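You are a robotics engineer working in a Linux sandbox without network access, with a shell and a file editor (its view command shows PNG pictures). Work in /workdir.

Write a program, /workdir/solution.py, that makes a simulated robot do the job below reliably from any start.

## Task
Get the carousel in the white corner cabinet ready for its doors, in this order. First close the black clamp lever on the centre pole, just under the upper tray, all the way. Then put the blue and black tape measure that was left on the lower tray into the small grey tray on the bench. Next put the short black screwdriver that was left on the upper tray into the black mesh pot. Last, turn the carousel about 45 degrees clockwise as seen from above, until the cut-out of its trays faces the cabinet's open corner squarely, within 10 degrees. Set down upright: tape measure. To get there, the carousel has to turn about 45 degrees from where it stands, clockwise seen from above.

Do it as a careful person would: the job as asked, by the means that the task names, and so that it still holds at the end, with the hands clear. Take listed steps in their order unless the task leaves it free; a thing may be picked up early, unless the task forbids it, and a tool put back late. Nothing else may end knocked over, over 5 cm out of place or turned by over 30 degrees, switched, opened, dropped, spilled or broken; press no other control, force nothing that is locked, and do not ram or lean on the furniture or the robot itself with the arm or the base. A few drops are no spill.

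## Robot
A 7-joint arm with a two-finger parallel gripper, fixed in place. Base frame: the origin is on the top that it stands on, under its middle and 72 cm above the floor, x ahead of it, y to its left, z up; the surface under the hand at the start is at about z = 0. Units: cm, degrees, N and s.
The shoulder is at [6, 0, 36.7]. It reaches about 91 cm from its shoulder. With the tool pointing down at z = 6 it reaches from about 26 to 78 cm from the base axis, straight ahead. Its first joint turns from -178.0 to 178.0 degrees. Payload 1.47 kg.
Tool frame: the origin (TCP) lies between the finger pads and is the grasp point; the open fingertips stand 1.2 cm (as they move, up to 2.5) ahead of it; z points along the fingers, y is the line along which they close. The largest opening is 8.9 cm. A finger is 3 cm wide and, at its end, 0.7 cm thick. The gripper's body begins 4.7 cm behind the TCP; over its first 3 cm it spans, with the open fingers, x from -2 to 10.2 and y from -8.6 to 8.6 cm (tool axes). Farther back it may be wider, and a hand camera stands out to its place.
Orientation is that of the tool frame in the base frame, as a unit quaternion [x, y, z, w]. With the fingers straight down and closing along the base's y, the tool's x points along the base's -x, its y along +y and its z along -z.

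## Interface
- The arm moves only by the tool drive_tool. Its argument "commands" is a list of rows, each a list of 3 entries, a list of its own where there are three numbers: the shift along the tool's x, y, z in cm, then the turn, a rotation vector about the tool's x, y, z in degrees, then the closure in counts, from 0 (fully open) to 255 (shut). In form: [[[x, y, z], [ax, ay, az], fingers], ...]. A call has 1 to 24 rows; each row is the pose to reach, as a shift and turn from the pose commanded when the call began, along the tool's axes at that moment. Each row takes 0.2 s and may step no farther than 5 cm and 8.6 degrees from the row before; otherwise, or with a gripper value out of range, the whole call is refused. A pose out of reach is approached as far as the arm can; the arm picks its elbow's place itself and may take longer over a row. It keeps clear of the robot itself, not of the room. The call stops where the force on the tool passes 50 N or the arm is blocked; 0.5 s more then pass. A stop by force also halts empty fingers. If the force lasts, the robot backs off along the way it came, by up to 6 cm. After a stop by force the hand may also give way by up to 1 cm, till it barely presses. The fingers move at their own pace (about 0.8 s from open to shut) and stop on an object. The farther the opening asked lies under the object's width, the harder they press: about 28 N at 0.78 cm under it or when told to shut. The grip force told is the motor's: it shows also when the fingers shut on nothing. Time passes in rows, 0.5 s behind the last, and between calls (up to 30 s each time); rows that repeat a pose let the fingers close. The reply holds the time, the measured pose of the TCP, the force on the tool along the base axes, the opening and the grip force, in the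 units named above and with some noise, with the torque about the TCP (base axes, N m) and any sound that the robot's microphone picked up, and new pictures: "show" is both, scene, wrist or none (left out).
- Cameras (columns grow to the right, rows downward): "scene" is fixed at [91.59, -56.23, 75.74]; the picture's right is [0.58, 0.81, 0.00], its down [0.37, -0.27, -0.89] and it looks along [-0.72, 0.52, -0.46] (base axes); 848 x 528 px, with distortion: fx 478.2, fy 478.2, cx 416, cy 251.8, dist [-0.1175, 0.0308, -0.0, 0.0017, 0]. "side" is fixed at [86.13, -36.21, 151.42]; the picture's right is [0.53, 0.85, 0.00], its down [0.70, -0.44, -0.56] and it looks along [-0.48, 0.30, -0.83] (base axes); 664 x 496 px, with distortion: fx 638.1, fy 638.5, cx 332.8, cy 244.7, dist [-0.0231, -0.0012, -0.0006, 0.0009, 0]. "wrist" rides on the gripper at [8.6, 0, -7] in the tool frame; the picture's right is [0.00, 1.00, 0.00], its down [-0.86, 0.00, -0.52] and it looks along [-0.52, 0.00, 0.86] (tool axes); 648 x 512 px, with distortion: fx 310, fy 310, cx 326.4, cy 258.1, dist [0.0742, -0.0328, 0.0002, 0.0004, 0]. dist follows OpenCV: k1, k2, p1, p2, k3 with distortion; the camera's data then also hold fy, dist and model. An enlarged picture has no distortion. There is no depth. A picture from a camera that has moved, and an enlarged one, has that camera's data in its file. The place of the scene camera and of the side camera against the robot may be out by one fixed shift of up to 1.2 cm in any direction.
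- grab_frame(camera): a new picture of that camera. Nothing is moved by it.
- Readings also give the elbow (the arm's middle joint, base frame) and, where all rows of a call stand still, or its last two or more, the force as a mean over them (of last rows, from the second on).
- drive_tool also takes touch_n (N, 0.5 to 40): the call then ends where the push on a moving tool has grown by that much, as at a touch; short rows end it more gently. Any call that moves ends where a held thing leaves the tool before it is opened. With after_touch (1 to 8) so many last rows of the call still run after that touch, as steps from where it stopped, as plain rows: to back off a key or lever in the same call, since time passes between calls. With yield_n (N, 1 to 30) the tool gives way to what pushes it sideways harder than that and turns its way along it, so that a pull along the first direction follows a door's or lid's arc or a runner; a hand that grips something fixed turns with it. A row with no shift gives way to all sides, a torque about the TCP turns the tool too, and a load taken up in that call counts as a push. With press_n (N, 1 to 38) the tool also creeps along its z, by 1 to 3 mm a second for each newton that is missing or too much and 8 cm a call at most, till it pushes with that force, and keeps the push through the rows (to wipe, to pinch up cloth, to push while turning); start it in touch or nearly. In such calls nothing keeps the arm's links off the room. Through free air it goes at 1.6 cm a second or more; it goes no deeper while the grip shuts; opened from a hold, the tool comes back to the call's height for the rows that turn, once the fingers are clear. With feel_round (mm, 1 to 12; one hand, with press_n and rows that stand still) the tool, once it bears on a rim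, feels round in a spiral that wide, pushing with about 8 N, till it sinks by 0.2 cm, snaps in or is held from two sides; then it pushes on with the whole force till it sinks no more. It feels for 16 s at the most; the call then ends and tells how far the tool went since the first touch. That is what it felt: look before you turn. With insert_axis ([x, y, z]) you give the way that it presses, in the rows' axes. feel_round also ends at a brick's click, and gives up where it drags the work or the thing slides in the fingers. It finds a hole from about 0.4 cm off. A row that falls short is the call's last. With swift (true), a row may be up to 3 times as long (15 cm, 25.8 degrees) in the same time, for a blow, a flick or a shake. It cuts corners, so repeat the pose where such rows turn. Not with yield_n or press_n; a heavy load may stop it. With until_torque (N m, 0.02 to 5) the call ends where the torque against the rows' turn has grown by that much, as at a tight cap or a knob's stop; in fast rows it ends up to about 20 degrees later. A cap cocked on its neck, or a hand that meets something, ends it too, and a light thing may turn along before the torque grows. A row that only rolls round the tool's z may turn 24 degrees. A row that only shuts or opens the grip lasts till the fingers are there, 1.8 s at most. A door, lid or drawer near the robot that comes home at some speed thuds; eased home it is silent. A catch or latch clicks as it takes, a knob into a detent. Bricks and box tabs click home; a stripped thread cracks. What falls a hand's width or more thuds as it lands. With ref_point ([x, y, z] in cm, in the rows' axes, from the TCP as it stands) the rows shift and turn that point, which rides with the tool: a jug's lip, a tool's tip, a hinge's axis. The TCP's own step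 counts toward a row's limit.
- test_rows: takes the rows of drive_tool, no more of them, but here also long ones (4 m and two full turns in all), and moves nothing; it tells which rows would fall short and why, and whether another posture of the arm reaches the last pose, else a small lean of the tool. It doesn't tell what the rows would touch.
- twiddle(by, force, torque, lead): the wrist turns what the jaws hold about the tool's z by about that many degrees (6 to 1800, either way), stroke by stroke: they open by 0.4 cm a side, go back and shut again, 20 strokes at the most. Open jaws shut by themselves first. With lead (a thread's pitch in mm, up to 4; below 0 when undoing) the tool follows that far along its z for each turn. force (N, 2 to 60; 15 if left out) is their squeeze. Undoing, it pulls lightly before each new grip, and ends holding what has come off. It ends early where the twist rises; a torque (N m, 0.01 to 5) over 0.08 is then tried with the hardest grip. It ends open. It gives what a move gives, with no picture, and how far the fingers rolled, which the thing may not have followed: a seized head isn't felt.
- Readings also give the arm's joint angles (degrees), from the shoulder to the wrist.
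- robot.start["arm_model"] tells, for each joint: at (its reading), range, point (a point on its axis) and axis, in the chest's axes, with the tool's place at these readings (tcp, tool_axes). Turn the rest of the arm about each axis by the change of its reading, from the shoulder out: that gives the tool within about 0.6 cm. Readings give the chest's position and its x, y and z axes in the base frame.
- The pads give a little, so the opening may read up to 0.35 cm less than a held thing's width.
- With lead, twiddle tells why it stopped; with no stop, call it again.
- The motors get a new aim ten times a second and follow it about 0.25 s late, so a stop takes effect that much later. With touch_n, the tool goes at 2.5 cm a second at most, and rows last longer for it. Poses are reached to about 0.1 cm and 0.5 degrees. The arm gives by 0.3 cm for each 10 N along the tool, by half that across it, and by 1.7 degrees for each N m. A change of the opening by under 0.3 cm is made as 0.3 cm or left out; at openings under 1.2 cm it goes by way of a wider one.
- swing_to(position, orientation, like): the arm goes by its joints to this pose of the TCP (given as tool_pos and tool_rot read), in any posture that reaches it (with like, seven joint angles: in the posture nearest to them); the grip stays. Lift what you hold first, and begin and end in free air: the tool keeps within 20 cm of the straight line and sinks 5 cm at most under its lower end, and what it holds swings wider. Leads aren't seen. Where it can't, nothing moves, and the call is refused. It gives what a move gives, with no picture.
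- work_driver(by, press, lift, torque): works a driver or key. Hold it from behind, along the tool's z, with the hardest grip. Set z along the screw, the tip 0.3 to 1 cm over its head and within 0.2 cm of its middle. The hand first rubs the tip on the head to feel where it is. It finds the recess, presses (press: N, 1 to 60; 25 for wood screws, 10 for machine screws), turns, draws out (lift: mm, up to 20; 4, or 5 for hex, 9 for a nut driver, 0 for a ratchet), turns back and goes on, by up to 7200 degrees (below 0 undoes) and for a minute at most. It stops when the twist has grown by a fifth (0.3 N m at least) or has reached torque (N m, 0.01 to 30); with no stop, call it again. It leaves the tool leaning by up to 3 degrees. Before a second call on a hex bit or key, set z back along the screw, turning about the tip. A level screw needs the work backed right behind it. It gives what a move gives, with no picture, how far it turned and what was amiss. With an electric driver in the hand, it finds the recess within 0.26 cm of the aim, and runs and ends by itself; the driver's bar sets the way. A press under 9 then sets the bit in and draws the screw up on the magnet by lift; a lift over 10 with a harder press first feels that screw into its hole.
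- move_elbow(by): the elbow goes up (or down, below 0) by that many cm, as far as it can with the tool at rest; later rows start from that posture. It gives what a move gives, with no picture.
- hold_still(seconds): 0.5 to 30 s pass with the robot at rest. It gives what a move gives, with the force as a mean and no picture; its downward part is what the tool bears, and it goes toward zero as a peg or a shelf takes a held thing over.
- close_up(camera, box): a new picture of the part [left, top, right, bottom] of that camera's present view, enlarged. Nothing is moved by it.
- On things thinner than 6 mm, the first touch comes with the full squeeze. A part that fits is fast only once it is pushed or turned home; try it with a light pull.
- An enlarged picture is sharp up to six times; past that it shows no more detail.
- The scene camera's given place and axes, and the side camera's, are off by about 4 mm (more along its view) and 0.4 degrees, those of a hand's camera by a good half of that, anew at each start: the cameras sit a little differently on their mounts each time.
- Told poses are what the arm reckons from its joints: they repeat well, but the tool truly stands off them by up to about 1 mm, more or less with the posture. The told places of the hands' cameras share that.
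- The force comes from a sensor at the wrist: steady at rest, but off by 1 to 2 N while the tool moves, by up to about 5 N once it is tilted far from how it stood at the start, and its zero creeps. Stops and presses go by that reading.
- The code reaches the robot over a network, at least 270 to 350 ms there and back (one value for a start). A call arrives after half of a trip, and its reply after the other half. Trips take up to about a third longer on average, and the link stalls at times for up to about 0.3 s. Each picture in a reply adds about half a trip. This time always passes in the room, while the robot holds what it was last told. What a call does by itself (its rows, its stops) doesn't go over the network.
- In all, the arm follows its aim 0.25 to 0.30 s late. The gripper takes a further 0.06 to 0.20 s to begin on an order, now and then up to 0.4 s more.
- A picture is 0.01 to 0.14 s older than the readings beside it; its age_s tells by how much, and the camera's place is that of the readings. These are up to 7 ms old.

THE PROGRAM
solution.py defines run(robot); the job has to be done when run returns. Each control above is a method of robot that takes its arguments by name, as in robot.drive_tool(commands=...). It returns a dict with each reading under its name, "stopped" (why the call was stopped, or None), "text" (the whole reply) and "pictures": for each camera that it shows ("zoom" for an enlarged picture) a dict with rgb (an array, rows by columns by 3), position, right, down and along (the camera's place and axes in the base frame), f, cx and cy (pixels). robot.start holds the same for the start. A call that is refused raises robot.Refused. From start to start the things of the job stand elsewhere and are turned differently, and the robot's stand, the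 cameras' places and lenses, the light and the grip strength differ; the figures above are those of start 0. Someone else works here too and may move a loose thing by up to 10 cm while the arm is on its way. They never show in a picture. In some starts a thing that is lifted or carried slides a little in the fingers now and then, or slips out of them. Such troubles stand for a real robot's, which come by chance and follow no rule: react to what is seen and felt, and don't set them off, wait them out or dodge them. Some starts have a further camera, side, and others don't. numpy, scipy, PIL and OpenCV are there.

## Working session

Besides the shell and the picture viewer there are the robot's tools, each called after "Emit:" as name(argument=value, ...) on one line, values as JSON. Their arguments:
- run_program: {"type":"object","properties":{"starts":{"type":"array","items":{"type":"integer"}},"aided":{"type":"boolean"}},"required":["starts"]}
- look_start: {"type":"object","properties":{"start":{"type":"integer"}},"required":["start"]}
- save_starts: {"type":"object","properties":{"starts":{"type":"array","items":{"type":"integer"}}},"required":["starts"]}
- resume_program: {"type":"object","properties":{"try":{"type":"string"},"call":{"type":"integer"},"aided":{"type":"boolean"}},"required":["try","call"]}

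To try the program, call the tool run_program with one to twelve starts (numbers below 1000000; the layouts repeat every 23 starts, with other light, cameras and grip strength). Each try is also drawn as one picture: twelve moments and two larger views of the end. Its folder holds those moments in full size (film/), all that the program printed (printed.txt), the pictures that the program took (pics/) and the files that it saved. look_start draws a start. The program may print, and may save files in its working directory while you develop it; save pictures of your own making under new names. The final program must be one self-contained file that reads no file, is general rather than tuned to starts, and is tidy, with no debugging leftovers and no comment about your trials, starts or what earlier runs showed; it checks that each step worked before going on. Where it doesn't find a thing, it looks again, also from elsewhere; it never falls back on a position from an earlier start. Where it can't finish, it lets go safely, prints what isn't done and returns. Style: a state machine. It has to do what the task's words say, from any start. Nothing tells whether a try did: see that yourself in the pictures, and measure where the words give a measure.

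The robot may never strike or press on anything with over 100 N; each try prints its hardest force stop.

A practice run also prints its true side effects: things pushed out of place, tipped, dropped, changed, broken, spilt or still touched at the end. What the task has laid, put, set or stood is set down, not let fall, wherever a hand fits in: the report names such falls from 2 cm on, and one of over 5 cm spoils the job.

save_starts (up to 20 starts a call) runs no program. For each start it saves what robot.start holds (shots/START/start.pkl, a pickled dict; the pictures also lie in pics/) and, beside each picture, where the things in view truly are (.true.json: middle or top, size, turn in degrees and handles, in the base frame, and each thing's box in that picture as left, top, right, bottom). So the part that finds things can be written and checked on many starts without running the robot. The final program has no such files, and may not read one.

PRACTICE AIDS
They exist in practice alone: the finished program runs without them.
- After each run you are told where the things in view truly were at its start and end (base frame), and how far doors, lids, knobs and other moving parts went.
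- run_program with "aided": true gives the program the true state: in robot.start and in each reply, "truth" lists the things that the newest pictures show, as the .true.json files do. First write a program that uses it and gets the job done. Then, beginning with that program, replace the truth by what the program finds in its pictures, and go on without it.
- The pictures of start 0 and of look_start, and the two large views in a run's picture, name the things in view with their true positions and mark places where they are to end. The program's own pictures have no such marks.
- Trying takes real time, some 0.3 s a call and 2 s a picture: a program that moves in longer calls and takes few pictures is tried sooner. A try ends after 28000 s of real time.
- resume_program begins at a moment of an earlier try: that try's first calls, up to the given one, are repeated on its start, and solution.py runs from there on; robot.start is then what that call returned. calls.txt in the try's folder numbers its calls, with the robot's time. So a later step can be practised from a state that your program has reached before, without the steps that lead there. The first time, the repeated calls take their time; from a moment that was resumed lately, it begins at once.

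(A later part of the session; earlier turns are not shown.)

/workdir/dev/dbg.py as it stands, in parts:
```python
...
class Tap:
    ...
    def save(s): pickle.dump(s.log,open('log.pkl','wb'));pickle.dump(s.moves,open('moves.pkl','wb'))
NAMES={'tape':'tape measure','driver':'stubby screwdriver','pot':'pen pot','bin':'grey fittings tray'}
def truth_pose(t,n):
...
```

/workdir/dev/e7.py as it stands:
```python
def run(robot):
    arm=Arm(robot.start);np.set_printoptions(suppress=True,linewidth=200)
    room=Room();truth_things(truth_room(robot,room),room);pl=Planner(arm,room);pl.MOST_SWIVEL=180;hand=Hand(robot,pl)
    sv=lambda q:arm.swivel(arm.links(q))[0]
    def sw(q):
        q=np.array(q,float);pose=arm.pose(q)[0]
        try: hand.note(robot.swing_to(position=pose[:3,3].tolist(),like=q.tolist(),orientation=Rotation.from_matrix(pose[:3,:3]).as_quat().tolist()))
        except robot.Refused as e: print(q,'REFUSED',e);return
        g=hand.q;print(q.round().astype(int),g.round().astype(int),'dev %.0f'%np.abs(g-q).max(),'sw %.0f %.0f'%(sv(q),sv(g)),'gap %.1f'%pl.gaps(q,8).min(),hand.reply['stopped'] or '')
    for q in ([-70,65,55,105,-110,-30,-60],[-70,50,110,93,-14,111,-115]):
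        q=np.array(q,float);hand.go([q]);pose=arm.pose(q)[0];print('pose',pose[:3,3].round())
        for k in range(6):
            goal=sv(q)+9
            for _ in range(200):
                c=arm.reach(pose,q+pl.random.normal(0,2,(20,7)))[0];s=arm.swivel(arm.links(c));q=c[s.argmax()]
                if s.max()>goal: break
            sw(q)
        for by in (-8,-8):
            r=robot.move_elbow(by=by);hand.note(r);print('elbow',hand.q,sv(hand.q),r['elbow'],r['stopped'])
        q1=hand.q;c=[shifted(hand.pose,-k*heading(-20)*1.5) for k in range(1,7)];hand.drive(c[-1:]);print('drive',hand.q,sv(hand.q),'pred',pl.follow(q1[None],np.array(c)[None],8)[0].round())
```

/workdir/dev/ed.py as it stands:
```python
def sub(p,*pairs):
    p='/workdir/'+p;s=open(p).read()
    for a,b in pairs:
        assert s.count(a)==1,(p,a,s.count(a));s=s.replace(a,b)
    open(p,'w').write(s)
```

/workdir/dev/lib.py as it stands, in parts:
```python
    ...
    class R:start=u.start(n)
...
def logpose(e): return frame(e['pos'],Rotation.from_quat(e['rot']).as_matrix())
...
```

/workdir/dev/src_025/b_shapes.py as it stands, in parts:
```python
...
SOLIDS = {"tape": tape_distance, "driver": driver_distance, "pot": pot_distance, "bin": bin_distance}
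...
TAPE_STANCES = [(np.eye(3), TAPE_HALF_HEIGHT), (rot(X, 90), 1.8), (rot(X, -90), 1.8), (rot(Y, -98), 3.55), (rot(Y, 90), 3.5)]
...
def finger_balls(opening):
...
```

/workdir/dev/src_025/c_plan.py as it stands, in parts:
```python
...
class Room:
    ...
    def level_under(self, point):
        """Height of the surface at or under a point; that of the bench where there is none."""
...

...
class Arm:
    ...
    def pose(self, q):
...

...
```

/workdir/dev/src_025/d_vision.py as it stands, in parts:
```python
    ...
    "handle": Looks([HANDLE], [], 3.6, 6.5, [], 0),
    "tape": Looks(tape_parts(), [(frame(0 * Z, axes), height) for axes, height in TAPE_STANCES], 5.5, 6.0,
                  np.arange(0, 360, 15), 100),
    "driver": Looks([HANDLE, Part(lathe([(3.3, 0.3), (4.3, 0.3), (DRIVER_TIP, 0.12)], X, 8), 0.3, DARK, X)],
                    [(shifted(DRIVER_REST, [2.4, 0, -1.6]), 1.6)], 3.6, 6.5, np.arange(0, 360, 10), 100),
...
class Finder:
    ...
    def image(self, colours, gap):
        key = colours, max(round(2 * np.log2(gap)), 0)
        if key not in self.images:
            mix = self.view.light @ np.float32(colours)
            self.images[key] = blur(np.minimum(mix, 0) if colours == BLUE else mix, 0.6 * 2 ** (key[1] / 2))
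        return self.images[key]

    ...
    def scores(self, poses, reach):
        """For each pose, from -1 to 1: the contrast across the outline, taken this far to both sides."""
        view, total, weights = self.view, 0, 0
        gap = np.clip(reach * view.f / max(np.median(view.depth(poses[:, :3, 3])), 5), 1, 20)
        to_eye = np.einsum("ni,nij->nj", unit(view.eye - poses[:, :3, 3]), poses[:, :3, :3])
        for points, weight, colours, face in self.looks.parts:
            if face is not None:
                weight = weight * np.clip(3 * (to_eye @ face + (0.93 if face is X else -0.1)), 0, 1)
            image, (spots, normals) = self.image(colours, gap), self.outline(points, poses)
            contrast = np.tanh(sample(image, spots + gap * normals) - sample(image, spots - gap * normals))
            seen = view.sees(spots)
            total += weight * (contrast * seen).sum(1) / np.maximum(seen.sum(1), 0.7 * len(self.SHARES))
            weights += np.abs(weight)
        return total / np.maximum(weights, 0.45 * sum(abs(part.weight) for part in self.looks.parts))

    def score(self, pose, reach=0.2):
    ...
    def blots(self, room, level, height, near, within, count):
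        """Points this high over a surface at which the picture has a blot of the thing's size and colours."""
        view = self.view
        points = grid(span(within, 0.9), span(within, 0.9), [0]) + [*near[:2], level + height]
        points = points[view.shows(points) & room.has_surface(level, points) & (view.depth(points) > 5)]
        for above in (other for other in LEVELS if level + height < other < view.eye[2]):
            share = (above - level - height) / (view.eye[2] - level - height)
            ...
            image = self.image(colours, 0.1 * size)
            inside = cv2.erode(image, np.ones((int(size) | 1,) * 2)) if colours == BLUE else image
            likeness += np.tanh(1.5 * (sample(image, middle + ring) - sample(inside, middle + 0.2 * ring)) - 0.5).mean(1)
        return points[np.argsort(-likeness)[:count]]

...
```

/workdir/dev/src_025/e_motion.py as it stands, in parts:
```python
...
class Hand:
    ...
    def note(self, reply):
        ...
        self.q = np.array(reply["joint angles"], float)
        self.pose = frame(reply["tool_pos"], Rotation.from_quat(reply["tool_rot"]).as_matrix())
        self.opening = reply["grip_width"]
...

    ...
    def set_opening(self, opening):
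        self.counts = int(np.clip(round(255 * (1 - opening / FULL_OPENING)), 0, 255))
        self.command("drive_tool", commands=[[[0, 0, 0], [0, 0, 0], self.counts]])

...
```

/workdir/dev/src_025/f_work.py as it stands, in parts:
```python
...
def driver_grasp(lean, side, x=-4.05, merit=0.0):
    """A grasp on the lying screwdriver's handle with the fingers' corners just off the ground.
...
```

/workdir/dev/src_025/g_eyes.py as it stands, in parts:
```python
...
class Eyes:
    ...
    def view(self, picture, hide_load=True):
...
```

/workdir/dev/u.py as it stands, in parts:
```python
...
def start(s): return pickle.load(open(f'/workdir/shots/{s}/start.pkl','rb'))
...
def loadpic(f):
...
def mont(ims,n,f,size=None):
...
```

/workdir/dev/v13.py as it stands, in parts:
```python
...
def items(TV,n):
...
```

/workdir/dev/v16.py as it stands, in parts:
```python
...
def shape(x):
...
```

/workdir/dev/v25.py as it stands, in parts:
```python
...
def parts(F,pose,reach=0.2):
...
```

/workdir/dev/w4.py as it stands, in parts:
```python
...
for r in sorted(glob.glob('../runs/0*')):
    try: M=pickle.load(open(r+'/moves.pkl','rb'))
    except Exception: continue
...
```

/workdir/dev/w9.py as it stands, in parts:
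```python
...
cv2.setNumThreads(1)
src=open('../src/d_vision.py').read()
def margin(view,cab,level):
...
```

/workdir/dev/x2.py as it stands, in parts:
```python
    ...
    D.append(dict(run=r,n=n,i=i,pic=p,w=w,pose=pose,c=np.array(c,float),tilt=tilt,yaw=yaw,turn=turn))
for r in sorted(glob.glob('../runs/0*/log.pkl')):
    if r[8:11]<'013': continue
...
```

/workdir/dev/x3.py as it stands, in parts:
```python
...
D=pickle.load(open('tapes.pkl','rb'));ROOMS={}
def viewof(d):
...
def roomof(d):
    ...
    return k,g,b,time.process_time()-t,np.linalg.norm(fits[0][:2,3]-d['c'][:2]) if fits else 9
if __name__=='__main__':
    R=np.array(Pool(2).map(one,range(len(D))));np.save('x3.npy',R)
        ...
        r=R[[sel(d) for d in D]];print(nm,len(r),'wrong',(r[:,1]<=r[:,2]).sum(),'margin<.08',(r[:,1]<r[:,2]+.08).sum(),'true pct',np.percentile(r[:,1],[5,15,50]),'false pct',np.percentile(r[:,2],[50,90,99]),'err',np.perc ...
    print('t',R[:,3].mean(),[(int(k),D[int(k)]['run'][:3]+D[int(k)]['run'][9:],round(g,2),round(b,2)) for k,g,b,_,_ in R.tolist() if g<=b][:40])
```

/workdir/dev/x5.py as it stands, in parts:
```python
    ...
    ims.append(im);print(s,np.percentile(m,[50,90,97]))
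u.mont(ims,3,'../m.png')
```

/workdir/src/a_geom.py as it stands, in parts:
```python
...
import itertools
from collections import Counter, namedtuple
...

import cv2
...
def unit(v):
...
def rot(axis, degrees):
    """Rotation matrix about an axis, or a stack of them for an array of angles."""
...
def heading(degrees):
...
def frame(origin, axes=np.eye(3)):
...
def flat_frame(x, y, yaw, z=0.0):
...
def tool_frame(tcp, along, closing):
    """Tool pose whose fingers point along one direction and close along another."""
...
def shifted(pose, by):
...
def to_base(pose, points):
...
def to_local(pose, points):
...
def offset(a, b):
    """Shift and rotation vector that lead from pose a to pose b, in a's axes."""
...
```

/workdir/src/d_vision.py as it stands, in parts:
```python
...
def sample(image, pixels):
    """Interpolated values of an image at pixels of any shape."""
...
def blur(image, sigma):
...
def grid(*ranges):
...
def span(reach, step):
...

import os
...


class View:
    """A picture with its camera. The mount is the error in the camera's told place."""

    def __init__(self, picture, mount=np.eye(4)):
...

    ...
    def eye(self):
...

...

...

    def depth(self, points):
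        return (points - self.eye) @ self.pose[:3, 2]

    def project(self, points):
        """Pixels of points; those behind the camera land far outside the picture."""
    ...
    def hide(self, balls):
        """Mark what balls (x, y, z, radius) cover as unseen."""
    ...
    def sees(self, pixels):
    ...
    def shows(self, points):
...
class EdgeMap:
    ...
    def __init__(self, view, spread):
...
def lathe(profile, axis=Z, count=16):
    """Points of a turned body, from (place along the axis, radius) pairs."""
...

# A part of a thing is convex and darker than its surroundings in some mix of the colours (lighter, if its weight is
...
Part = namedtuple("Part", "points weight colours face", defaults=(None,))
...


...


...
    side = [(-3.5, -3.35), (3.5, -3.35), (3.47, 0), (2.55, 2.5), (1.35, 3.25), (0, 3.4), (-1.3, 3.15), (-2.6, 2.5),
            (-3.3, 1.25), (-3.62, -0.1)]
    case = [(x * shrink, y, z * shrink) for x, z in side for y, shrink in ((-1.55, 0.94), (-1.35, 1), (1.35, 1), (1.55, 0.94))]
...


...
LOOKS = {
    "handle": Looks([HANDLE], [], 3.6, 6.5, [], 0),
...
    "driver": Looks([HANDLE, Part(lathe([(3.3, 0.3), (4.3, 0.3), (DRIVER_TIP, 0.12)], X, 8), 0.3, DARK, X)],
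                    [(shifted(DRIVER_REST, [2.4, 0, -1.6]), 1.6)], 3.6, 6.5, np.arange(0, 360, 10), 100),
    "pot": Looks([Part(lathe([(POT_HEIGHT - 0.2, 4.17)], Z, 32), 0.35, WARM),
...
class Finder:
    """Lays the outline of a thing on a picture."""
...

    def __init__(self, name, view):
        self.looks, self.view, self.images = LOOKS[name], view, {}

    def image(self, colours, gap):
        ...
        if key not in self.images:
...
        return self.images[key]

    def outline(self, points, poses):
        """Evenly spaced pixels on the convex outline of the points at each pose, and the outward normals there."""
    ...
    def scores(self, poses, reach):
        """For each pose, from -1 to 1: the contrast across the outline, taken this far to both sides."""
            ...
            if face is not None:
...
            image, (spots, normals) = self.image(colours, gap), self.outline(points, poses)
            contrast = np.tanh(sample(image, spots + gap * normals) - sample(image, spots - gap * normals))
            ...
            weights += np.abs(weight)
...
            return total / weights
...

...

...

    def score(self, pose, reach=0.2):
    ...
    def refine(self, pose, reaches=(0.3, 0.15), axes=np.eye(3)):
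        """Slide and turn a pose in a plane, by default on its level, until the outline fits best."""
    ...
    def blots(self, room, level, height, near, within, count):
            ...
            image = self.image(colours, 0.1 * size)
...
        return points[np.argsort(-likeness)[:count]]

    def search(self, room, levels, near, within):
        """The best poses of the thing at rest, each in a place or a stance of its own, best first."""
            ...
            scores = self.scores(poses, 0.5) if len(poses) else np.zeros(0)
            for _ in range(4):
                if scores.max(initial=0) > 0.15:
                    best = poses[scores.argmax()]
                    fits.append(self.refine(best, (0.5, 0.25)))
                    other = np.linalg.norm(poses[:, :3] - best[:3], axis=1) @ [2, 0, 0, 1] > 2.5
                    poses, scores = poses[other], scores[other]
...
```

View /workdir/m.png

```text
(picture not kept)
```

```bash
cd /workdir; cp -r src dev/src_025; python - <<'E'
import sys;sys.path.insert(0,'dev')
from ed import sub
sub('src/d_vision.py',
('''# A part of a thing is convex and darker than its surroundings in some mix of the colours (lighter, if its weight is
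# negative). A part with a face counts only from that side. A rest is the thing's pose round the middle of its blot,
# with that middle's height. The blot is the radius of a ring that clears the thing.
Part = namedtuple("Part", "points weight colours face", defaults=(None,))
Looks = namedtuple("Looks", "parts rests blot size yaws tries")
DARK, BLUE, WARM, GREY = (0.8, 0.6, 0.6), (0.0, 8.0, -8.0), (2.4, 1.6, 0.0), (10.0, 0.0, -7.5)


def tape_parts():
    side = [(-3.5, -3.35), (3.5, -3.35), (3.47, 0), (2.55, 2.5), (1.35, 3.25), (0, 3.4), (-1.3, 3.15), (-2.6, 2.5),
            (-3.3, 1.25), (-3.62, -0.1)]
    case = [(x * shrink, y, z * shrink) for x, z in side for y, shrink in ((-1.55, 0.94), (-1.35, 1), (1.35, 1), (1.55, 0.94))]
    discs = [lathe([(1.56 * side, 2.8), (1.8 * side, 2.45)], Y) + [-0.16, 0, 0.08] for side in (-1, 1)]
    button = to_base(frame([2.12, 0, 2.64], rot(Y, 35)), lathe([(0, 0.93), (0.4, 0.78)], Z, 8))
    return [Part(np.vstack([case, *discs]), 1.0, (3.0, 0.6, -0.9)), Part(discs[0], 0.8, BLUE, -Y),
            Part(discs[1], 0.8, BLUE, Y), Part(button, 0.7, BLUE, unit(X + 1.4 * Z))]
''','''# A part of a thing is convex and darker than its surroundings in some mix of the colours (lighter, if its weight is
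# negative). A part with a face does not count from straight behind. A rest is the thing's pose round the middle of its
# blot, with that middle's height. The blot is the radius of a ring that clears the thing. Blue lists its blue patches.
Part = namedtuple("Part", "points weight colours face", defaults=(None,))
Looks = namedtuple("Looks", "parts rests blot size yaws tries blue", defaults=(None,))
DARK, WARM, GREY = (0.8, 0.6, 0.6), (2.4, 1.6, 0.0), (10.0, 0.0, -7.5)


def patches(pose, profile, count):
    """Patches of a turned body's surface: their middles, and their outward normals times their areas."""
    a = lathe(profile, Z, count).reshape(-1, count, 3)
    b = np.roll(a, -1, 1)
    middles, areas = (a[:-1] + a[1:] + b[:-1] + b[1:]) / 4, np.cross(b[:-1] - a[1:], b[1:] - a[:-1]) / 2
    return np.stack([to_base(pose, middles), areas @ pose[:3, :3].T], 2).reshape(-1, 2, 3)


def tape_looks():
    """A dark case with a blue button and two blue discs, one partly under a label and one under a belt clip."""
    side = [(-3.5, -3.35), (3.5, -3.35), (3.47, 0), (2.55, 2.5), (1.35, 3.25), (0, 3.4), (-1.3, 3.15), (-2.6, 2.5),
            (-3.3, 1.25), (-3.62, -0.1)]
    case = [(x * shrink, y, z * shrink) for x, z in side for y, shrink in ((-1.55, 0.94), (-1.35, 1), (1.35, 1), (1.55, 0.94))]
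    blue = [patches(frame([2.12, 0, 2.64], rot(Y, 35)), [(0, 1.0), (0.35, 0.8), (0.45, 0)], 8)]
    for tilt, cover in ((90, (1.95, 1.15)), (-90, (1.1, 2.3))):
        disc = patches(frame([-0.16, 0, 0.08], rot(X, tilt)), [(1.56, 2.85), (1.8, 2.5), (1.8, 1.9), (1.8, 1.2)], 18)
        blue.append(disc[(np.abs(disc[:, 0, ::2] - [-0.16, 0.08]) > cover).any(1)])
    blue = np.vstack(blue)
    rests = [(frame(0 * Z, axes), height) for axes, height in TAPE_STANCES]
    return Looks([Part(np.vstack([case, blue[::2, 0]]), 1.0, (3.0, 0.6, -0.9))], rests, 5.5, 6.0, np.arange(0, 360, 15), 100, blue)
'''),
('''    "tape": Looks(tape_parts(), [(frame(0 * Z, axes), height) for axes, height in TAPE_STANCES], 5.5, 6.0,
                  np.arange(0, 360, 15), 100),
''','''    "tape": tape_looks(),
'''),
('''            mix = self.view.light @ np.float32(colours)
            self.images[key] = blur(np.minimum(mix, 0) if colours == BLUE else mix, 0.6 * 2 ** (key[1] / 2))
''','''            mix = self.view.blue if colours == "blue" else self.view.light @ np.float32(colours)
            self.images[key] = blur(mix, 0.6 * 2 ** (key[1] / 2))
'''),
('''                weight = weight * np.clip(3 * (to_eye @ face + (0.93 if face is X else -0.1)), 0, 1)
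''','''                weight = weight * np.clip(3 * (to_eye @ face + 0.93), 0, 1)
'''),
('''        return total / np.maximum(weights, 0.45 * sum(abs(part.weight) for part in self.looks.parts))
''','''        if self.looks.blue is None:
            return total / weights
        return WO * total / weights + (1 - WO) * self.blue_overlap(poses, to_eye, gap)

    def blue_round(self, points):
        """The area, in square cm, of what is blue in the picture round each point."""
        scale = self.view.f / np.maximum(self.view.depth(points), 5)
        low, high = (np.clip(self.view.project(points) + side * 4.8 * scale[:, None], 0, self.view.gray.shape[::-1]).astype(int).T
                     for side in (-1, 1))
        sums = self.view.blue_sums
        return (sums[high[1], high[0]] - sums[high[1], low[0]] - sums[low[1], high[0]] + sums[low[1], low[0]]) / scale ** 2

    def blue_overlap(self, poses, to_eye, gap):
        """For each pose, from 0 to 1: how well the thing's blue patches and the blue in the picture cover each other."""
        middles, normals = self.looks.blue.swapaxes(0, 1)
        pixels = self.view.project(middles @ poses[:, :3, :3].swapaxes(1, 2) + poses[:, None, :3, 3])
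        areas = np.maximum(to_eye @ normals.T, 0) * self.view.sees(pixels)
        found = (areas * sample(self.image("blue", GB * gap), pixels)).sum(1)
        return 2 * found / (areas.sum(1) + np.maximum(self.blue_round(poses[:, :3, 3]), found) + 0.5)
'''),
('''            inside = cv2.erode(image, np.ones((int(size) | 1,) * 2)) if colours == BLUE else image
            likeness += np.tanh(1.5 * (sample(image, middle + ring) - sample(inside, middle + 0.2 * ring)) - 0.5).mean(1)
''','''            likeness += np.tanh(1.5 * (sample(image, middle + ring) - sample(image, middle + 0.2 * ring)) - 0.5).mean(1)
        if self.looks.blue is not None:
            likeness += 2 * np.tanh(self.blue_round(points) / 2)
'''),
('''    def depth(self, points):
''','''    @cached_property
    def blue(self):
        """From 0 to 1 at each pixel: whether it is clearly bluer than the greys of the picture."""
        tint = blur(self.light[..., 2] - self.light[..., 1], 0.6)
        return np.clip((tint - np.percentile(tint[::4, ::4], 80) - TH) / 0.16, 0, 1) * self.clear

    @cached_property
    def blue_sums(self):
        return cv2.integral(self.blue)

    def depth(self, points):
'''),
('''class View:
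''','''import os
WO, GB, TH = (float(os.environ.get(k, v)) for k, v in (("WO", 0.45), ("GB", 0.7), ("TH", 0.1)))


class View:
'''))
sub('src/a_geom.py',('from collections import Counter, namedtuple\n','from collections import Counter, namedtuple\nfrom functools import cached_property\n'))
E
cd dev; OMP_NUM_THREADS=1 python - <<'E'
from lib import *
b=LOOKS['tape'].blue;print(len(b));print(b[[0,9,20,40,60,-1]].reshape(-1,6))
for e in(Y,-Y,Z,X): print(np.maximum(b[:,1]@e,0).sum())
E
OMP_NUM_THREADS=1 timeout 500 python x3.py
```

```text
96
[[ 2.85  0.32  2.34  0.26  0.09 -0.02]
 [ 2.47  0.34  2.89  0.14  0.03  0.18]
 [-0.16 -1.68  2.71  0.   -0.32  0.22]
 [-2.29 -1.8   0.46  0.   -0.45  0.  ]
 [ 1.53  1.68 -1.94  0.14  0.32 -0.17]
 [ 1.34  1.8   0.35  0.    0.37  0.  ]]
14.860228379741233
16.505345269137695
4.931905060069796
4.375353801203671
tray up 224 wrong 8 margin<.08 46 true pct [0.62 0.7  0.81] false pct [0.68 0.73 0.76] err [0.3  0.72]
bench up 157 wrong 14 margin<.08 52 true pct [0.   0.49 0.59] false pct [0.48 0.59 0.72] err [0.31 0.54]
other 75 wrong 8 margin<.08 20 true pct [0.   0.49 0.78] false pct [0.   0.48 0.6 ] err [0.22 0.53]
t 0.5562201518837718 [(2, '0130', 0.69, 0.72), (3, '0130', 0.71, 0.73), (12, '0161', 0.6, 0.62), (112, '0174', 0.0, 0.42), (113, '0174', 0.0, 0.4), (114, '0174', 0.0, 0.41), (117, '0174', 0.0, 0.48), (123, '0174', 0.0, 0.41), (125, '0174', 0.36, 0.38), (126, '0174', 0.36, 0.36), (131, '0174', 0.36, 0.39), (142, '0176', 0.42, 0.47), (152, '0178', 0.0, 0.55), (258, '02144', 0.0, 0.43), (259, '02144', 0.0, 0.45), (262, '02144', 0.0, 0.5), (263, '02144', 0.0, 0.49), (265, '02144', 0.0, 0.39), (266, '02144', 0.0, 0.4), (315, '02358', 0.0, 0.65), (316, '02358', 0.0, 0.67), (353, '02360', 0.0, 0.5), (359, '02361', 0.61, 0.62), (372, '02362',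 0.5, 0.5), (375, '02362', 0.65, 0.66), (399, '02363', 0.0, 0.59), (400, '02363', 0.0, 0.57), (411, '02565', 0.0, 0.48), (428, '02567', 0.5, 0.59), (429, '02567', 0.54, 0.58)]
```

```bash
cd /workdir/dev; cat > x6.py <<'E'
from x3 import *
ims=[]
for k in eval(sys.argv[1]):
    d=D[k];v=viewof(d);F=Finder('tape',v);room=roomof(d);im=cv2.imdecode(d['pic']['png'],1)[:,:,::-1].copy();c=v.project(d['c']);s=v.f*6.5/v.depth(d['c'])
    fits=F.search(room,[room.level_under(d['c'])],d['c']+[0.7,-1.1,0],8);P=max([F.refine(p) for p in fits[:4]],key=F.score)
    T=F.refine(flat_frame(*d['c'][:2],d['yaw'],room.level_under(d['c'])+3.35))
    M=np.array([[s/120,0,c[0]-s],[0,s/120,c[1]-s]]);W=lambda a:cv2.warpAffine(a,M,(240,240),flags=cv2.INTER_LINEAR|cv2.WARP_INVERSE_MAP)
    a=np.clip(255*(W(im)/255.)**0.7,0,255).astype(np.uint8);b=np.repeat((W(v.blue)*160).astype(np.uint8)[...,None],3,2).copy()
    o=[]
    for Q,col in((P,(0,0,255)),(T,(0,255,0))):
        e=unit(v.eye-Q[:3,3])@Q[:3,:3];bl=F.looks.blue
        for x in F.outline(F.looks.parts[0].points,Q[None])[0][0]: cv2.circle(a,tuple(((x-c+s)*120/s).astype(int).tolist()),1,col,-1)
        for x in v.project(to_base(Q,bl[bl[:,1]@e>0.02,0])): cv2.circle(b,tuple(((x-c+s)*120/s).astype(int).tolist()),1,col,-1)
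        o.append('%.2f/%.2f'%(F.score(Q),F.blue_overlap(Q[None],e[None],.2*v.f/v.depth(Q[:3,3]))[0]))
    cv2.putText(b,'%d '%k+' '.join(o),(2,12),0,.42,(0,255,255),1);ims+=[a,b]
u.mont(ims,6,'../m.png')
E
OMP_NUM_THREADS=1 python x6.py "[2,12,113,126,142,152,259,263,316,353,399,411]"
```

```text
(no output)
```

View /workdir/m.png

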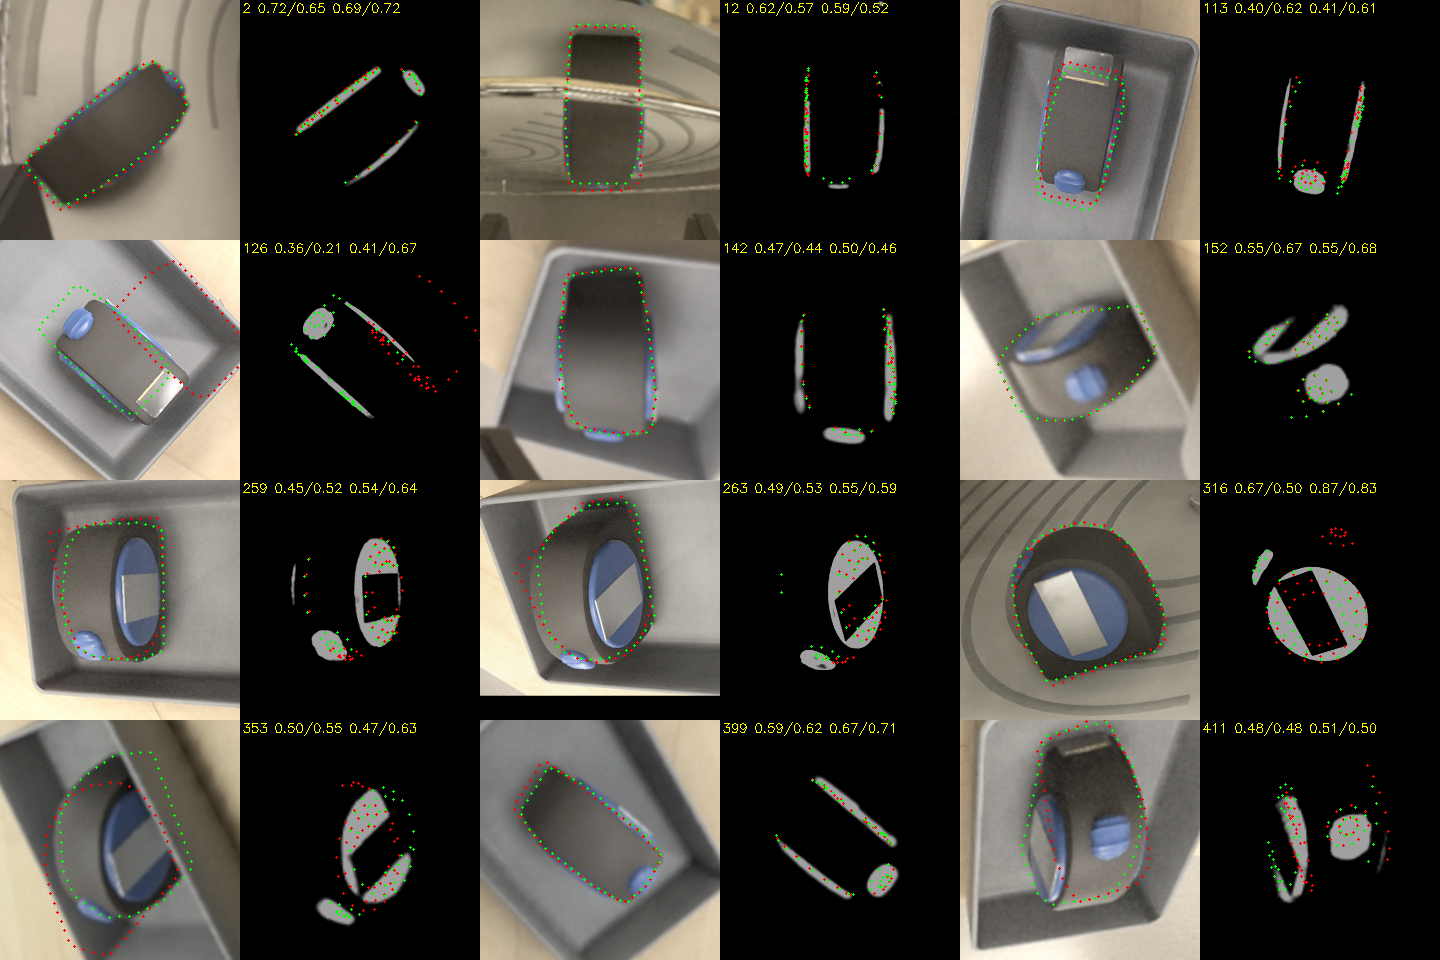

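```bash
cd /workdir; python - <<'E'
import sys;sys.path.insert(0,'dev')
from ed import sub
sub('src/d_vision.py',
('''            for _ in range(4):
                if scores.max(initial=0) > 0.15:''','''            for _ in range(NC):
                if scores.max(initial=0) > 0.15:'''),
('''@ [2, 0, 0, 1] > 2.5''','''@ [EX, 0, 0, 1] > 2.5'''),
('''WO, GB, TH = (float(os.environ.get(k, v)) for k, v in (("WO", 0.45), ("GB", 0.7), ("TH", 0.1)))''','''WO, GB, TH, EX, NC = (eval(os.environ.get(k, str(v))) for k, v in (("WO", 0.45), ("GB", 0.7), ("TH", 0.1), ("EX", 4), ("NC", 6)))'''))
sub('dev/x3.py',("""    print('t',R""","""    ey=np.array([abs(unit(np.array(d['pic']['position'])-d['c'])@heading(d['yaw']+90)) for d in D]);up=np.array([d['tilt']<20 for d in D])
    for lo,hi in((0,.2),(.2,.45),(.45,1)):
        r=R[(ey>lo)&(ey<=hi)&up];print('  ey',lo,len(r),'wrong',(r[:,1]<=r[:,2]).sum(),'margin',np.percentile(r[:,1]-r[:,2],[5,20,50]),end=';')
    print('t',R"""),("if g<=b][:40])","if g<=b][:int(os.environ.get('SH',0))])"),("from lib import *","import os\nfrom lib import *"))
E
cd dev; export OMP_NUM_THREADS=1; echo base; timeout 280 python x3.py; echo WO.3; WO=0.3 timeout 280 python x3.py
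```

```text
base
tray up 224 wrong 7 margin<.08 40 true pct [0.62 0.7  0.81] false pct [0.65 0.72 0.76] err [0.31 0.72]
bench up 157 wrong 6 margin<.08 51 true pct [0.47 0.51 0.6 ] false pct [0.48 0.59 0.69] err [0.27 0.55]
other 75 wrong 9 margin<.08 20 true pct [0.   0.49 0.78] false pct [0.   0.48 0.6 ] err [0.22 0.53]
  ey 0 163 wrong 8 margin [0.   0.05 0.11];  ey 0.2 89 wrong 1 margin [0.03 0.08 0.11];  ey 0.45 129 wrong 4 margin [0.04 0.12 0.16];t 0.6529048699649124 []
WO.3
tray up 224 wrong 2 margin<.08 38 true pct [0.64 0.69 0.8 ] false pct [0.61 0.72 0.75] err [0.31 0.72]
bench up 157 wrong 3 margin<.08 41 true pct [0.51 0.56 0.64] false pct [0.52 0.59 0.69] err [0.3  0.56]
other 75 wrong 0 margin<.08 13 true pct [0.53 0.57 0.79] false pct [0.   0.53 0.61] err [0.2  0.36]
  ey 0 163 wrong 4 margin [0.02 0.06 0.11];  ey 0.2 89 wrong 0 margin [0.05 0.08 0.13];  ey 0.45 129 wrong 1 margin [0.06 0.11 0.14];t 0.7079709776315782 []
```

```bash
cd /workdir/dev; export OMP_NUM_THREADS=1; echo WO.2; SH=20 WO=0.2 timeout 190 python x3.py; echo GB.4; WO=0.3 GB=0.4 SH=20 timeout 190 python x3.py; echo TH; WO=0.3 TH=0.14 SH=20 timeout 190 python x3.py
```

```text
WO.2
tray up 224 wrong 1 margin<.08 44 true pct [0.63 0.68 0.79] false pct [0.62 0.73 0.76] err [0.3  0.72]
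bench up 157 wrong 2 margin<.08 40 true pct [0.55 0.6  0.67] false pct [0.56 0.61 0.68] err [0.28 0.58]
other 75 wrong 0 margin<.08 14 true pct [0.59 0.61 0.79] false pct [0.   0.57 0.63] err [0.22 0.36]
  ey 0 163 wrong 3 margin [0.03 0.06 0.11];  ey 0.2 89 wrong 0 margin [0.04 0.07 0.13];  ey 0.45 129 wrong 0 margin [0.07 0.1  0.13];t 0.6919159925526313 [(12, '0161', 0.55, 0.6), (399, '02363', 0.0, 0.61), (400, '02363', 0.0, 0.58)]
GB.4
tray up 224 wrong 2 margin<.08 39 true pct [0.65 0.7  0.82] false pct [0.66 0.75 0.77] err [0.3  0.69]
bench up 157 wrong 2 margin<.08 35 true pct [0.53 0.58 0.65] false pct [0.54 0.6  0.73] err [0.33 0.59]
other 75 wrong 0 margin<.08 11 true pct [0.56 0.61 0.8 ] false pct [0.   0.55 0.63] err [0.2  0.36]
  ey 0 163 wrong 4 margin [0.03 0.06 0.11];  ey 0.2 89 wrong 0 margin [0.05 0.08 0.13];  ey 0.45 129 wrong 0 margin [0.06 0.11 0.15];t 0.6709951272017545 [(12, '0161', 0.63, 0.68), (367, '02362', 0.0, 0.7), (399, '02363', 0.0, 0.62), (400, '02363', 0.0, 0.48)]
TH
tray up 224 wrong 2 margin<.08 36 true pct [0.62 0.67 0.79] false pct [0.6  0.72 0.74] err [0.3  0.72]
bench up 157 wrong 4 margin<.08 37 true pct [0.5  0.55 0.63] false pct [0.51 0.58 0.68] err [0.3  0.54]
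other 75 wrong 0 margin<.08 14 true pct [0.52 0.56 0.8 ] false pct [0.   0.51 0.61] err [0.21 0.36]
  ey 0 163 wrong 3 margin [0.02 0.06 0.11];  ey 0.2 89 wrong 0 margin [0.05 0.08 0.13];  ey 0.45 129 wrong 3 margin [0.06 0.11 0.14];t 0.6615026173530701 [(12, '0161', 0.54, 0.58), (174, '0203', 0.57, 0.58), (353, '02360', 0.52, 0.52), (399, '02363', 0.0, 0.61), (428, '02567', 0.62, 0.62), (429, '02567', 0.6, 0.61)]
```

```bash
cd /workdir; python - <<'E'
import sys;sys.path.insert(0,'dev')
from ed import sub
sub('src/d_vision.py',
('range(NC)','range(6)'),('[EX, 0, 0, 1]','[4, 0, 0, 1]'),('GB * gap','gap / 2'),('- TH) / 0.16','- 0.1) / 0.16'),
('''        if self.looks.blue is None:
            return total / weights
        return WO * total / weights + (1 - WO) * self.blue_overlap(poses, to_eye, gap)
''','''        if self.looks.blue is not None:
            total, weights = total + 3 * self.blue_overlap(poses, to_eye, gap), weights + 3
        return total / weights
'''),
('''import os
WO, GB, TH, EX, NC = (eval(os.environ.get(k, str(v))) for k, v in (("WO", 0.45), ("GB", 0.7), ("TH", 0.1), ("EX", 4), ("NC", 6)))


''',''))
E
cd dev; export OMP_NUM_THREADS=1; cat > x7.py <<'E'
# datasets: held pictures, pot pictures
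from lib import *
def pack(pic):
    p={k:v for k,v in pic.items() if k!='rgb'};p['png']=cv2.imencode('.png',np.asarray(pic['rgb']))[1];return p
H=[];POT=[]
for r in sorted(glob.glob('../runs/0*/log.pkl')):
    if r[8:11]<'016' or r[8:11]=='022': continue
    L=pickle.load(open(r,'rb'));M=pickle.load(open(r.replace('log.pkl','moves.pkl'),'rb'));groups={}
    for i,e in enumerate(L):
        if 'pos' not in e or e['cam'] not in('wrist','zoom'): continue
        T={t['name']:t for t in e['truth'] or []}
        if NAMES['pot'] in T:
            P=truth_pose(T[NAMES['pot']],'pot');v=View(e['pic']);dr=T.get(NAMES['driver'])
            inside=dr is not None and np.linalg.norm(np.array(dr['centre'][:2])-P[:2,3])<4 and dr['centre'][2]<7
            if v.shows(to_base(P,lathe([(0,4),(9.8,4)]))).all() and np.linalg.norm(v.eye-P[:3,3])<50 and e['w']>6 and T[NAMES['pot']].get('tilt',0)<5:
                POT.append(dict(run=r[8:-8],i=i,pic=pack(e['pic']),w=e['w'],pose=logpose(e),pot=P,inside=inside,dr=dr))
        if e['cam']!='wrist': continue
        for name in('tape','driver'):
            t=T.get(NAMES[name])
            if t is None or np.linalg.norm(np.array(t['centre'])-e['pos'])>6.5: continue
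            cl=[m for m in M if m[0]<e['n'] and m[1]=='drive_tool' and len(m[2]['commands'])==1]
            if not cl or cl[-1][2]['commands'][0][2]!=255: continue
            cl=cl[-1];prev=[x for x in L if x['n']<cl[0] and any(a['name']==NAMES[name] for a in x['truth'] or [])]
            t0=[a for a in prev[-1]['truth'] if a['name']==NAMES[name]][0]
            if t0['tilt']>5: continue
            tool=frame(cl[3]['tool_pos'],Rotation.from_quat(cl[3]['tool_rot']).as_matrix());P=truth_pose(t0,name)
            g=np.linalg.inv(P)@tool
            ax=max(range(3),key=lambda a:abs(g[a,1]));y=np.eye(3)[ax]*np.sign(g[ax,1]);g2=tool_frame(g[:3,3]*(1-np.abs(y)) if name=='tape' or ax==1 else g[:3,3],g[:3,2]-y*(y@g[:3,2]),y)
            off=to_local(logpose(e),t['centre'])-to_local(g2,to_local(P,t0['centre']))
            groups.setdefault((name,cl[0]),[]).append(dict(run=r[8:-8],i=i,name=name,pic=pack(e['pic']),w=e['w'],pose=logpose(e),g=g2,off=off,tag=e['tag']))
    H+=list(groups.values())
pickle.dump(H,open('held.pkl','wb'));pickle.dump(POT,open('pots.pkl','wb'))
print(len(H),Counter((h[0]['name'],len(h)) for h in H),len(POT),Counter((p['inside'],'fy' in p['pic']) for p in POT))
for name in('tape','driver'): print(name,np.sort([np.linalg.norm(h[-1]['off']) for h in H if h[0]['name']==name]).round(1))
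E
python x7.py; timeout 250 python x3.py
```

```text
67 Counter({('tape', 3): 18, ('tape', 2): 17, ('driver', 3): 14, ('driver', 1): 10, ('driver', 2): 7, ('driver', 12): 1}) 206 Counter({(np.False_, True): 110, (True, False): 54, (True, True): 27, (np.False_, False): 15})
tape [0.1 0.1 0.1 0.1 0.1 0.1 0.1 0.1 0.1 0.1 0.1 0.1 0.1 0.1 0.1 0.1 0.1 0.2 0.2 0.2 0.2 0.2 0.3 0.3 0.3 0.4 0.5 0.6 0.6 0.7 0.7 0.8 0.9 1.1 2.9]
driver [0.  0.  0.1 0.1 0.1 0.1 0.1 0.1 0.1 0.1 0.1 0.1 0.1 0.1 0.1 0.1 0.1 0.1 0.1 0.2 0.2 0.2 0.2 0.2 0.2 0.3 0.3 0.3 0.5 0.5 0.6 0.7]
tray up 224 wrong 2 margin<.08 40 true pct [0.64 0.7  0.81] false pct [0.64 0.74 0.77] err [0.3  0.72]
bench up 157 wrong 2 margin<.08 39 true pct [0.54 0.59 0.67] false pct [0.55 0.61 0.71] err [0.3  0.62]
other 75 wrong 0 margin<.08 11 true pct [0.58 0.6  0.8 ] false pct [0.   0.57 0.63] err [0.21 0.36]
  ey 0 163 wrong 4 margin [0.03 0.06 0.11];  ey 0.2 89 wrong 0 margin [0.04 0.08 0.13];  ey 0.45 129 wrong 0 margin [0.06 0.1  0.14];t 0.7031135256907896 []
```

```bash
cd /workdir/dev; export OMP_NUM_THREADS=1; cat > x8.py <<'E'
import os
from lib import *
from multiprocessing import Pool
cv2.setNumThreads(1)
np.set_printoptions(precision=2,suppress=True,linewidth=220)
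H=pickle.load(open('held.pkl','rb'))
def viewof(d):
    p=dict(d['pic']);p['rgb']=cv2.imdecode(p['png'],1);v=View(p);fb=finger_balls(d['w'])
    v.hide(np.column_stack([to_base(d['pose'],fb[:,:3]),fb[:,3]+.35]));return v
AX=np.column_stack([Z,X,Y])
def fit(name,g,pics):
    def scores(poses,reach): return np.min([F.scores(T@poses,reach) for F,T in pics],0)
    def around(pose,shift,step,turn,tstep):
        pads=0.9*Z
        moves=grid(span(shift,step),span(shift,step),span(turn,tstep))
        P=np.tile(np.eye(4),(len(moves),1,1));P[:,:3,:3]=rot(Y,moves[:,2]);P[:,:3,3]=moves[:,:2]@[X,Z]
        poses=frame(pads)@P@frame(-pads)@pose
        return poses[SOLIDS[name](np.linalg.inv(poses)[:,:3]@[0,0,.9,1])<max(SOLIDS[name](to_base(g,pads)),0)+0.6]
    old=np.linalg.inv(g);same=scores(around(old,.6,.3,6,3),.2).max()
    poses=around(old,3.5,.5,90,10);best=poses[np.argsort(-scores(poses,.3))[:10]]
    poses=np.vstack([around(p,.3,.15,6,3) for p in best]);s=scores(poses,.2)
    return same,s.max(),poses[s.argmax()]
def one(k):
    h=H[k];name=h[0]['name'];h=h[:3];R=np.random.default_rng(k);out=[]
    pics=[(Finder(name,viewof(d)),d['pose']) for d in ([h[-1]] if len(h)<2 or np.allclose(h[0]['pose'],h[-1]['pose'],atol=.3) else [h[-1],h[0]])]
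    g=h[0]['g'];true=np.linalg.inv(g);true=shifted(true,h[-1]['off'])
    for pert in range(4):
        a=g
        if pert:
            while 1:
                m=R.uniform(-1,1,3)*[2.5,2.5,50]*(R.uniform(size=3)<.7);a=np.linalg.inv(frame(.9*Z+m[0]*X+m[1]*Z,rot(Y,m[2]))@frame(-.9*Z)@np.linalg.inv(g))
                if SOLIDS[name](to_base(a,.9*Z))<0.3 and (np.hypot(*m[:2])>1.5 or abs(m[2])>20): break
        for n in (1,2):
            same,best,P=fit(name,a,pics[:n]);e=offset(true,P)
            out.append((k,name=='tape',pert,n,len(pics),same,best,np.linalg.norm(e[0]),np.linalg.norm(e[1]),np.linalg.norm(h[-1]['off'])))
    return out
if __name__=='__main__':
    R=np.array(sum(Pool(2).map(one,range(len(H))),[]),float);np.save('x8.npy',R)
    for tape in(1,0):
        for n in(1,2):
            r=R[(R[:,1]==tape)&(R[:,3]==n)&(R[:,4]>=n)];a=r[(r[:,2]==0)&(r[:,9]<1.2)];b=r[r[:,2]>0]
            print('tape' if tape else 'driver',n,'same',np.percentile(a[:,5],[0,10,50]),'gain top',np.sort(a[:,6]-a[:,5])[::-1][:6],a[np.argsort(a[:,5]-a[:,6])[:3],0])
            for mg in(.12,.2):
                c=b[b[:,6]>np.maximum(b[:,5]+mg,.45)];print('    margin',mg,'of',len(b),'found',len(c),'good',((c[:,7]<1.2)&(c[:,8]<16)).sum(),'err',np.percentile(c[:,7],[50,90]),np.percentile(c[:,8],[50,90]))
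    print(R[(R[:,9]>2)&(R[:,2]==0)])
E
timeout 550 python x8.py
```

```text
tape 1 same [0.21 0.52 0.62] gain top [0.38 0.09 0.07 0.05 0.05 0.04] [17. 49.  0.]
    margin 0.12 of 105 found 96 good 77 err [0.35 2.08] [ 3.   24.74]
    margin 0.2 of 105 found 75 good 61 err [0.35 1.74] [ 3.49 17.54]
tape 2 same [0.15 0.45 0.57] gain top [0.38 0.14 0.1  0.08 0.07 0.06] [17. 49. 36.]
    margin 0.12 of 105 found 92 good 56 err [0.66 4.42] [ 6.67 70.31]
    margin 0.2 of 105 found 70 good 44 err [0.59 4.41] [ 5.5  61.11]
driver 1 same [0.29 0.47 0.63] gain top [0.1  0.09 0.07 0.07 0.07 0.05] [52. 51. 43.]
    margin 0.12 of 96 found 75 good 55 err [0.61 1.56] [ 4.54 31.3 ]
    margin 0.2 of 96 found 64 good 44 err [0.63 1.73] [ 5.19 34.67]
driver 2 same [0.29 0.39 0.55] gain top [0.1  0.05 0.03 0.03 0.03 0.03] [51. 21. 10.]
    margin 0.12 of 63 found 45 good 31 err [0.62 1.84] [ 9.53 32.91]
    margin 0.2 of 63 found 40 good 27 err [0.62 1.94] [ 8.83 33.15]
[[19.    1.    0.    1.    2.    0.02  0.66  6.17 20.    2.89]
 [19.    1.    0.    2.    2.    0.02  0.64  6.38 26.    2.89]]
```

```bash
cd /workdir/dev; export OMP_NUM_THREADS=1; cat > x9.py <<'E'
from x8 import *
ims=[]
items=[(H[k][-1],H[k][-1]['g']) for k in (17,19,49)]+[(H[k][2],H[k][0]['g']) for k in range(len(H)) if len(H[k])==12]
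for n in (174,178):
    p=u.loadpic(f'../runs/024_start66/pics/{n}_wrist.png');cam=View(p).pose;st=u.start(20);tool0=frame(st['tool_pos'],Rotation.from_quat(st['tool_rot']).as_matrix())
    pose=cam@np.linalg.inv(np.linalg.inv(tool0)@View(st['pictures']['wrist']).pose);p['png']=cv2.imencode('.png',p.pop('rgb'))[1]
    items.append((dict(pic=p,pose=pose,w=3.41,name='driver',run='66'),driver_grasp(40,-1).tool))
for d,g in items:
    v=viewof(d);F=Finder(d['name'],v);same,best,P=fit(d['name'],g,[(F,d['pose'])]);im=cv2.imdecode(d['pic']['png'],1)[:,:,::-1].copy()
    im=np.clip(255*(im/255.)**0.7,0,255).astype(np.uint8)
    for Q,col in((np.linalg.inv(g),(0,255,0)),(P,(0,0,255))):
        for part in F.looks.parts:
            for x in F.outline(part.points,(d['pose']@Q)[None])[0][0]: cv2.circle(im,tuple(x.astype(int).tolist()),2,col,-1)
    im=im[100:,150:500].copy();cv2.putText(im,'%s %.2f %.2f %s'%(d['run'],same,best,np.hstack(offset(np.linalg.inv(g),P)).round()[[0,2,4]]),(2,14),0,.45,(0,255,255),1);ims.append(im)
u.mont(ims,6,'../m.png',(250,294))
E
python x9.py
```

```text
(no output)
```

View /workdir/m.png

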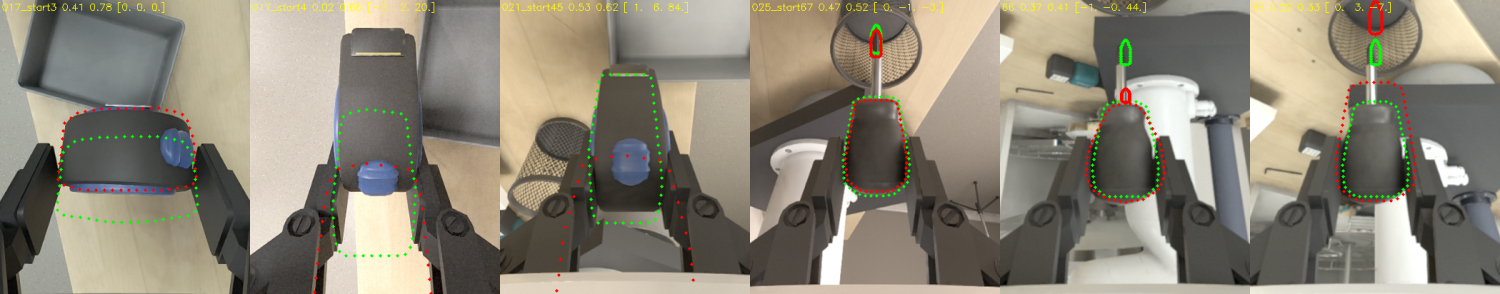

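```bash
cd /workdir; python - <<'E'
import sys;sys.path.insert(0,'dev')
from ed import sub
sub('src/d_vision.py',
('''    def __init__(self, name, view):
        self.looks, self.view, self.images = LOOKS[name], view, {}
''','''    def __init__(self, name, view, blue_weight=3.0):
        self.looks, self.view, self.blue_weight, self.images = LOOKS[name], view, blue_weight, {}
'''),
('''            total, weights = total + 3 * self.blue_overlap(poses, to_eye, gap), weights + 3
''','''            total += self.blue_weight * self.blue_overlap(poses, to_eye, gap)
            weights += self.blue_weight
'''))
sub('dev/x8.py',("Finder(name,viewof(d))","Finder(name,viewof(d),BW)"),("AX=np","BW=float(os.environ.get('BW',.7))\nAX=np"),("for n in (1,2):\n            same","for n in (1,):\n            same"),("for n in(1,2):","for n in(1,):"),("around(old,3.5,.5,90,10)","around(old,3.5,.5,110,10)"))
sub('dev/x9.py',("Finder(d['name'],v)","Finder(d['name'],v,BW)"))
E
cd dev; export OMP_NUM_THREADS=1; BW=0.4 python x8.py | grep -A2 ^tape; BW=1 python x8.py | grep -A2 ^tape;  BW=0.7 python x9.py
```

```text
tape 1 same [0.4  0.47 0.55] gain top [0.45 0.12 0.04 0.04 0.04 0.03] [17. 24. 58.]
    margin 0.12 of 105 found 100 good 91 err [0.38 0.75] [3.   8.31]
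    margin 0.2 of 105 found 89 good 81 err [0.37 0.75] [3.22 8.5 ]
tape 1 same [0.37 0.5  0.57] gain top [0.44 0.09 0.05 0.05 0.04 0.03] [17. 24.  8.]
    margin 0.12 of 105 found 99 good 97 err [0.32 0.7 ] [3.   6.89]
    margin 0.2 of 105 found 88 good 86 err [0.32 0.67] [3.  6.9]
```

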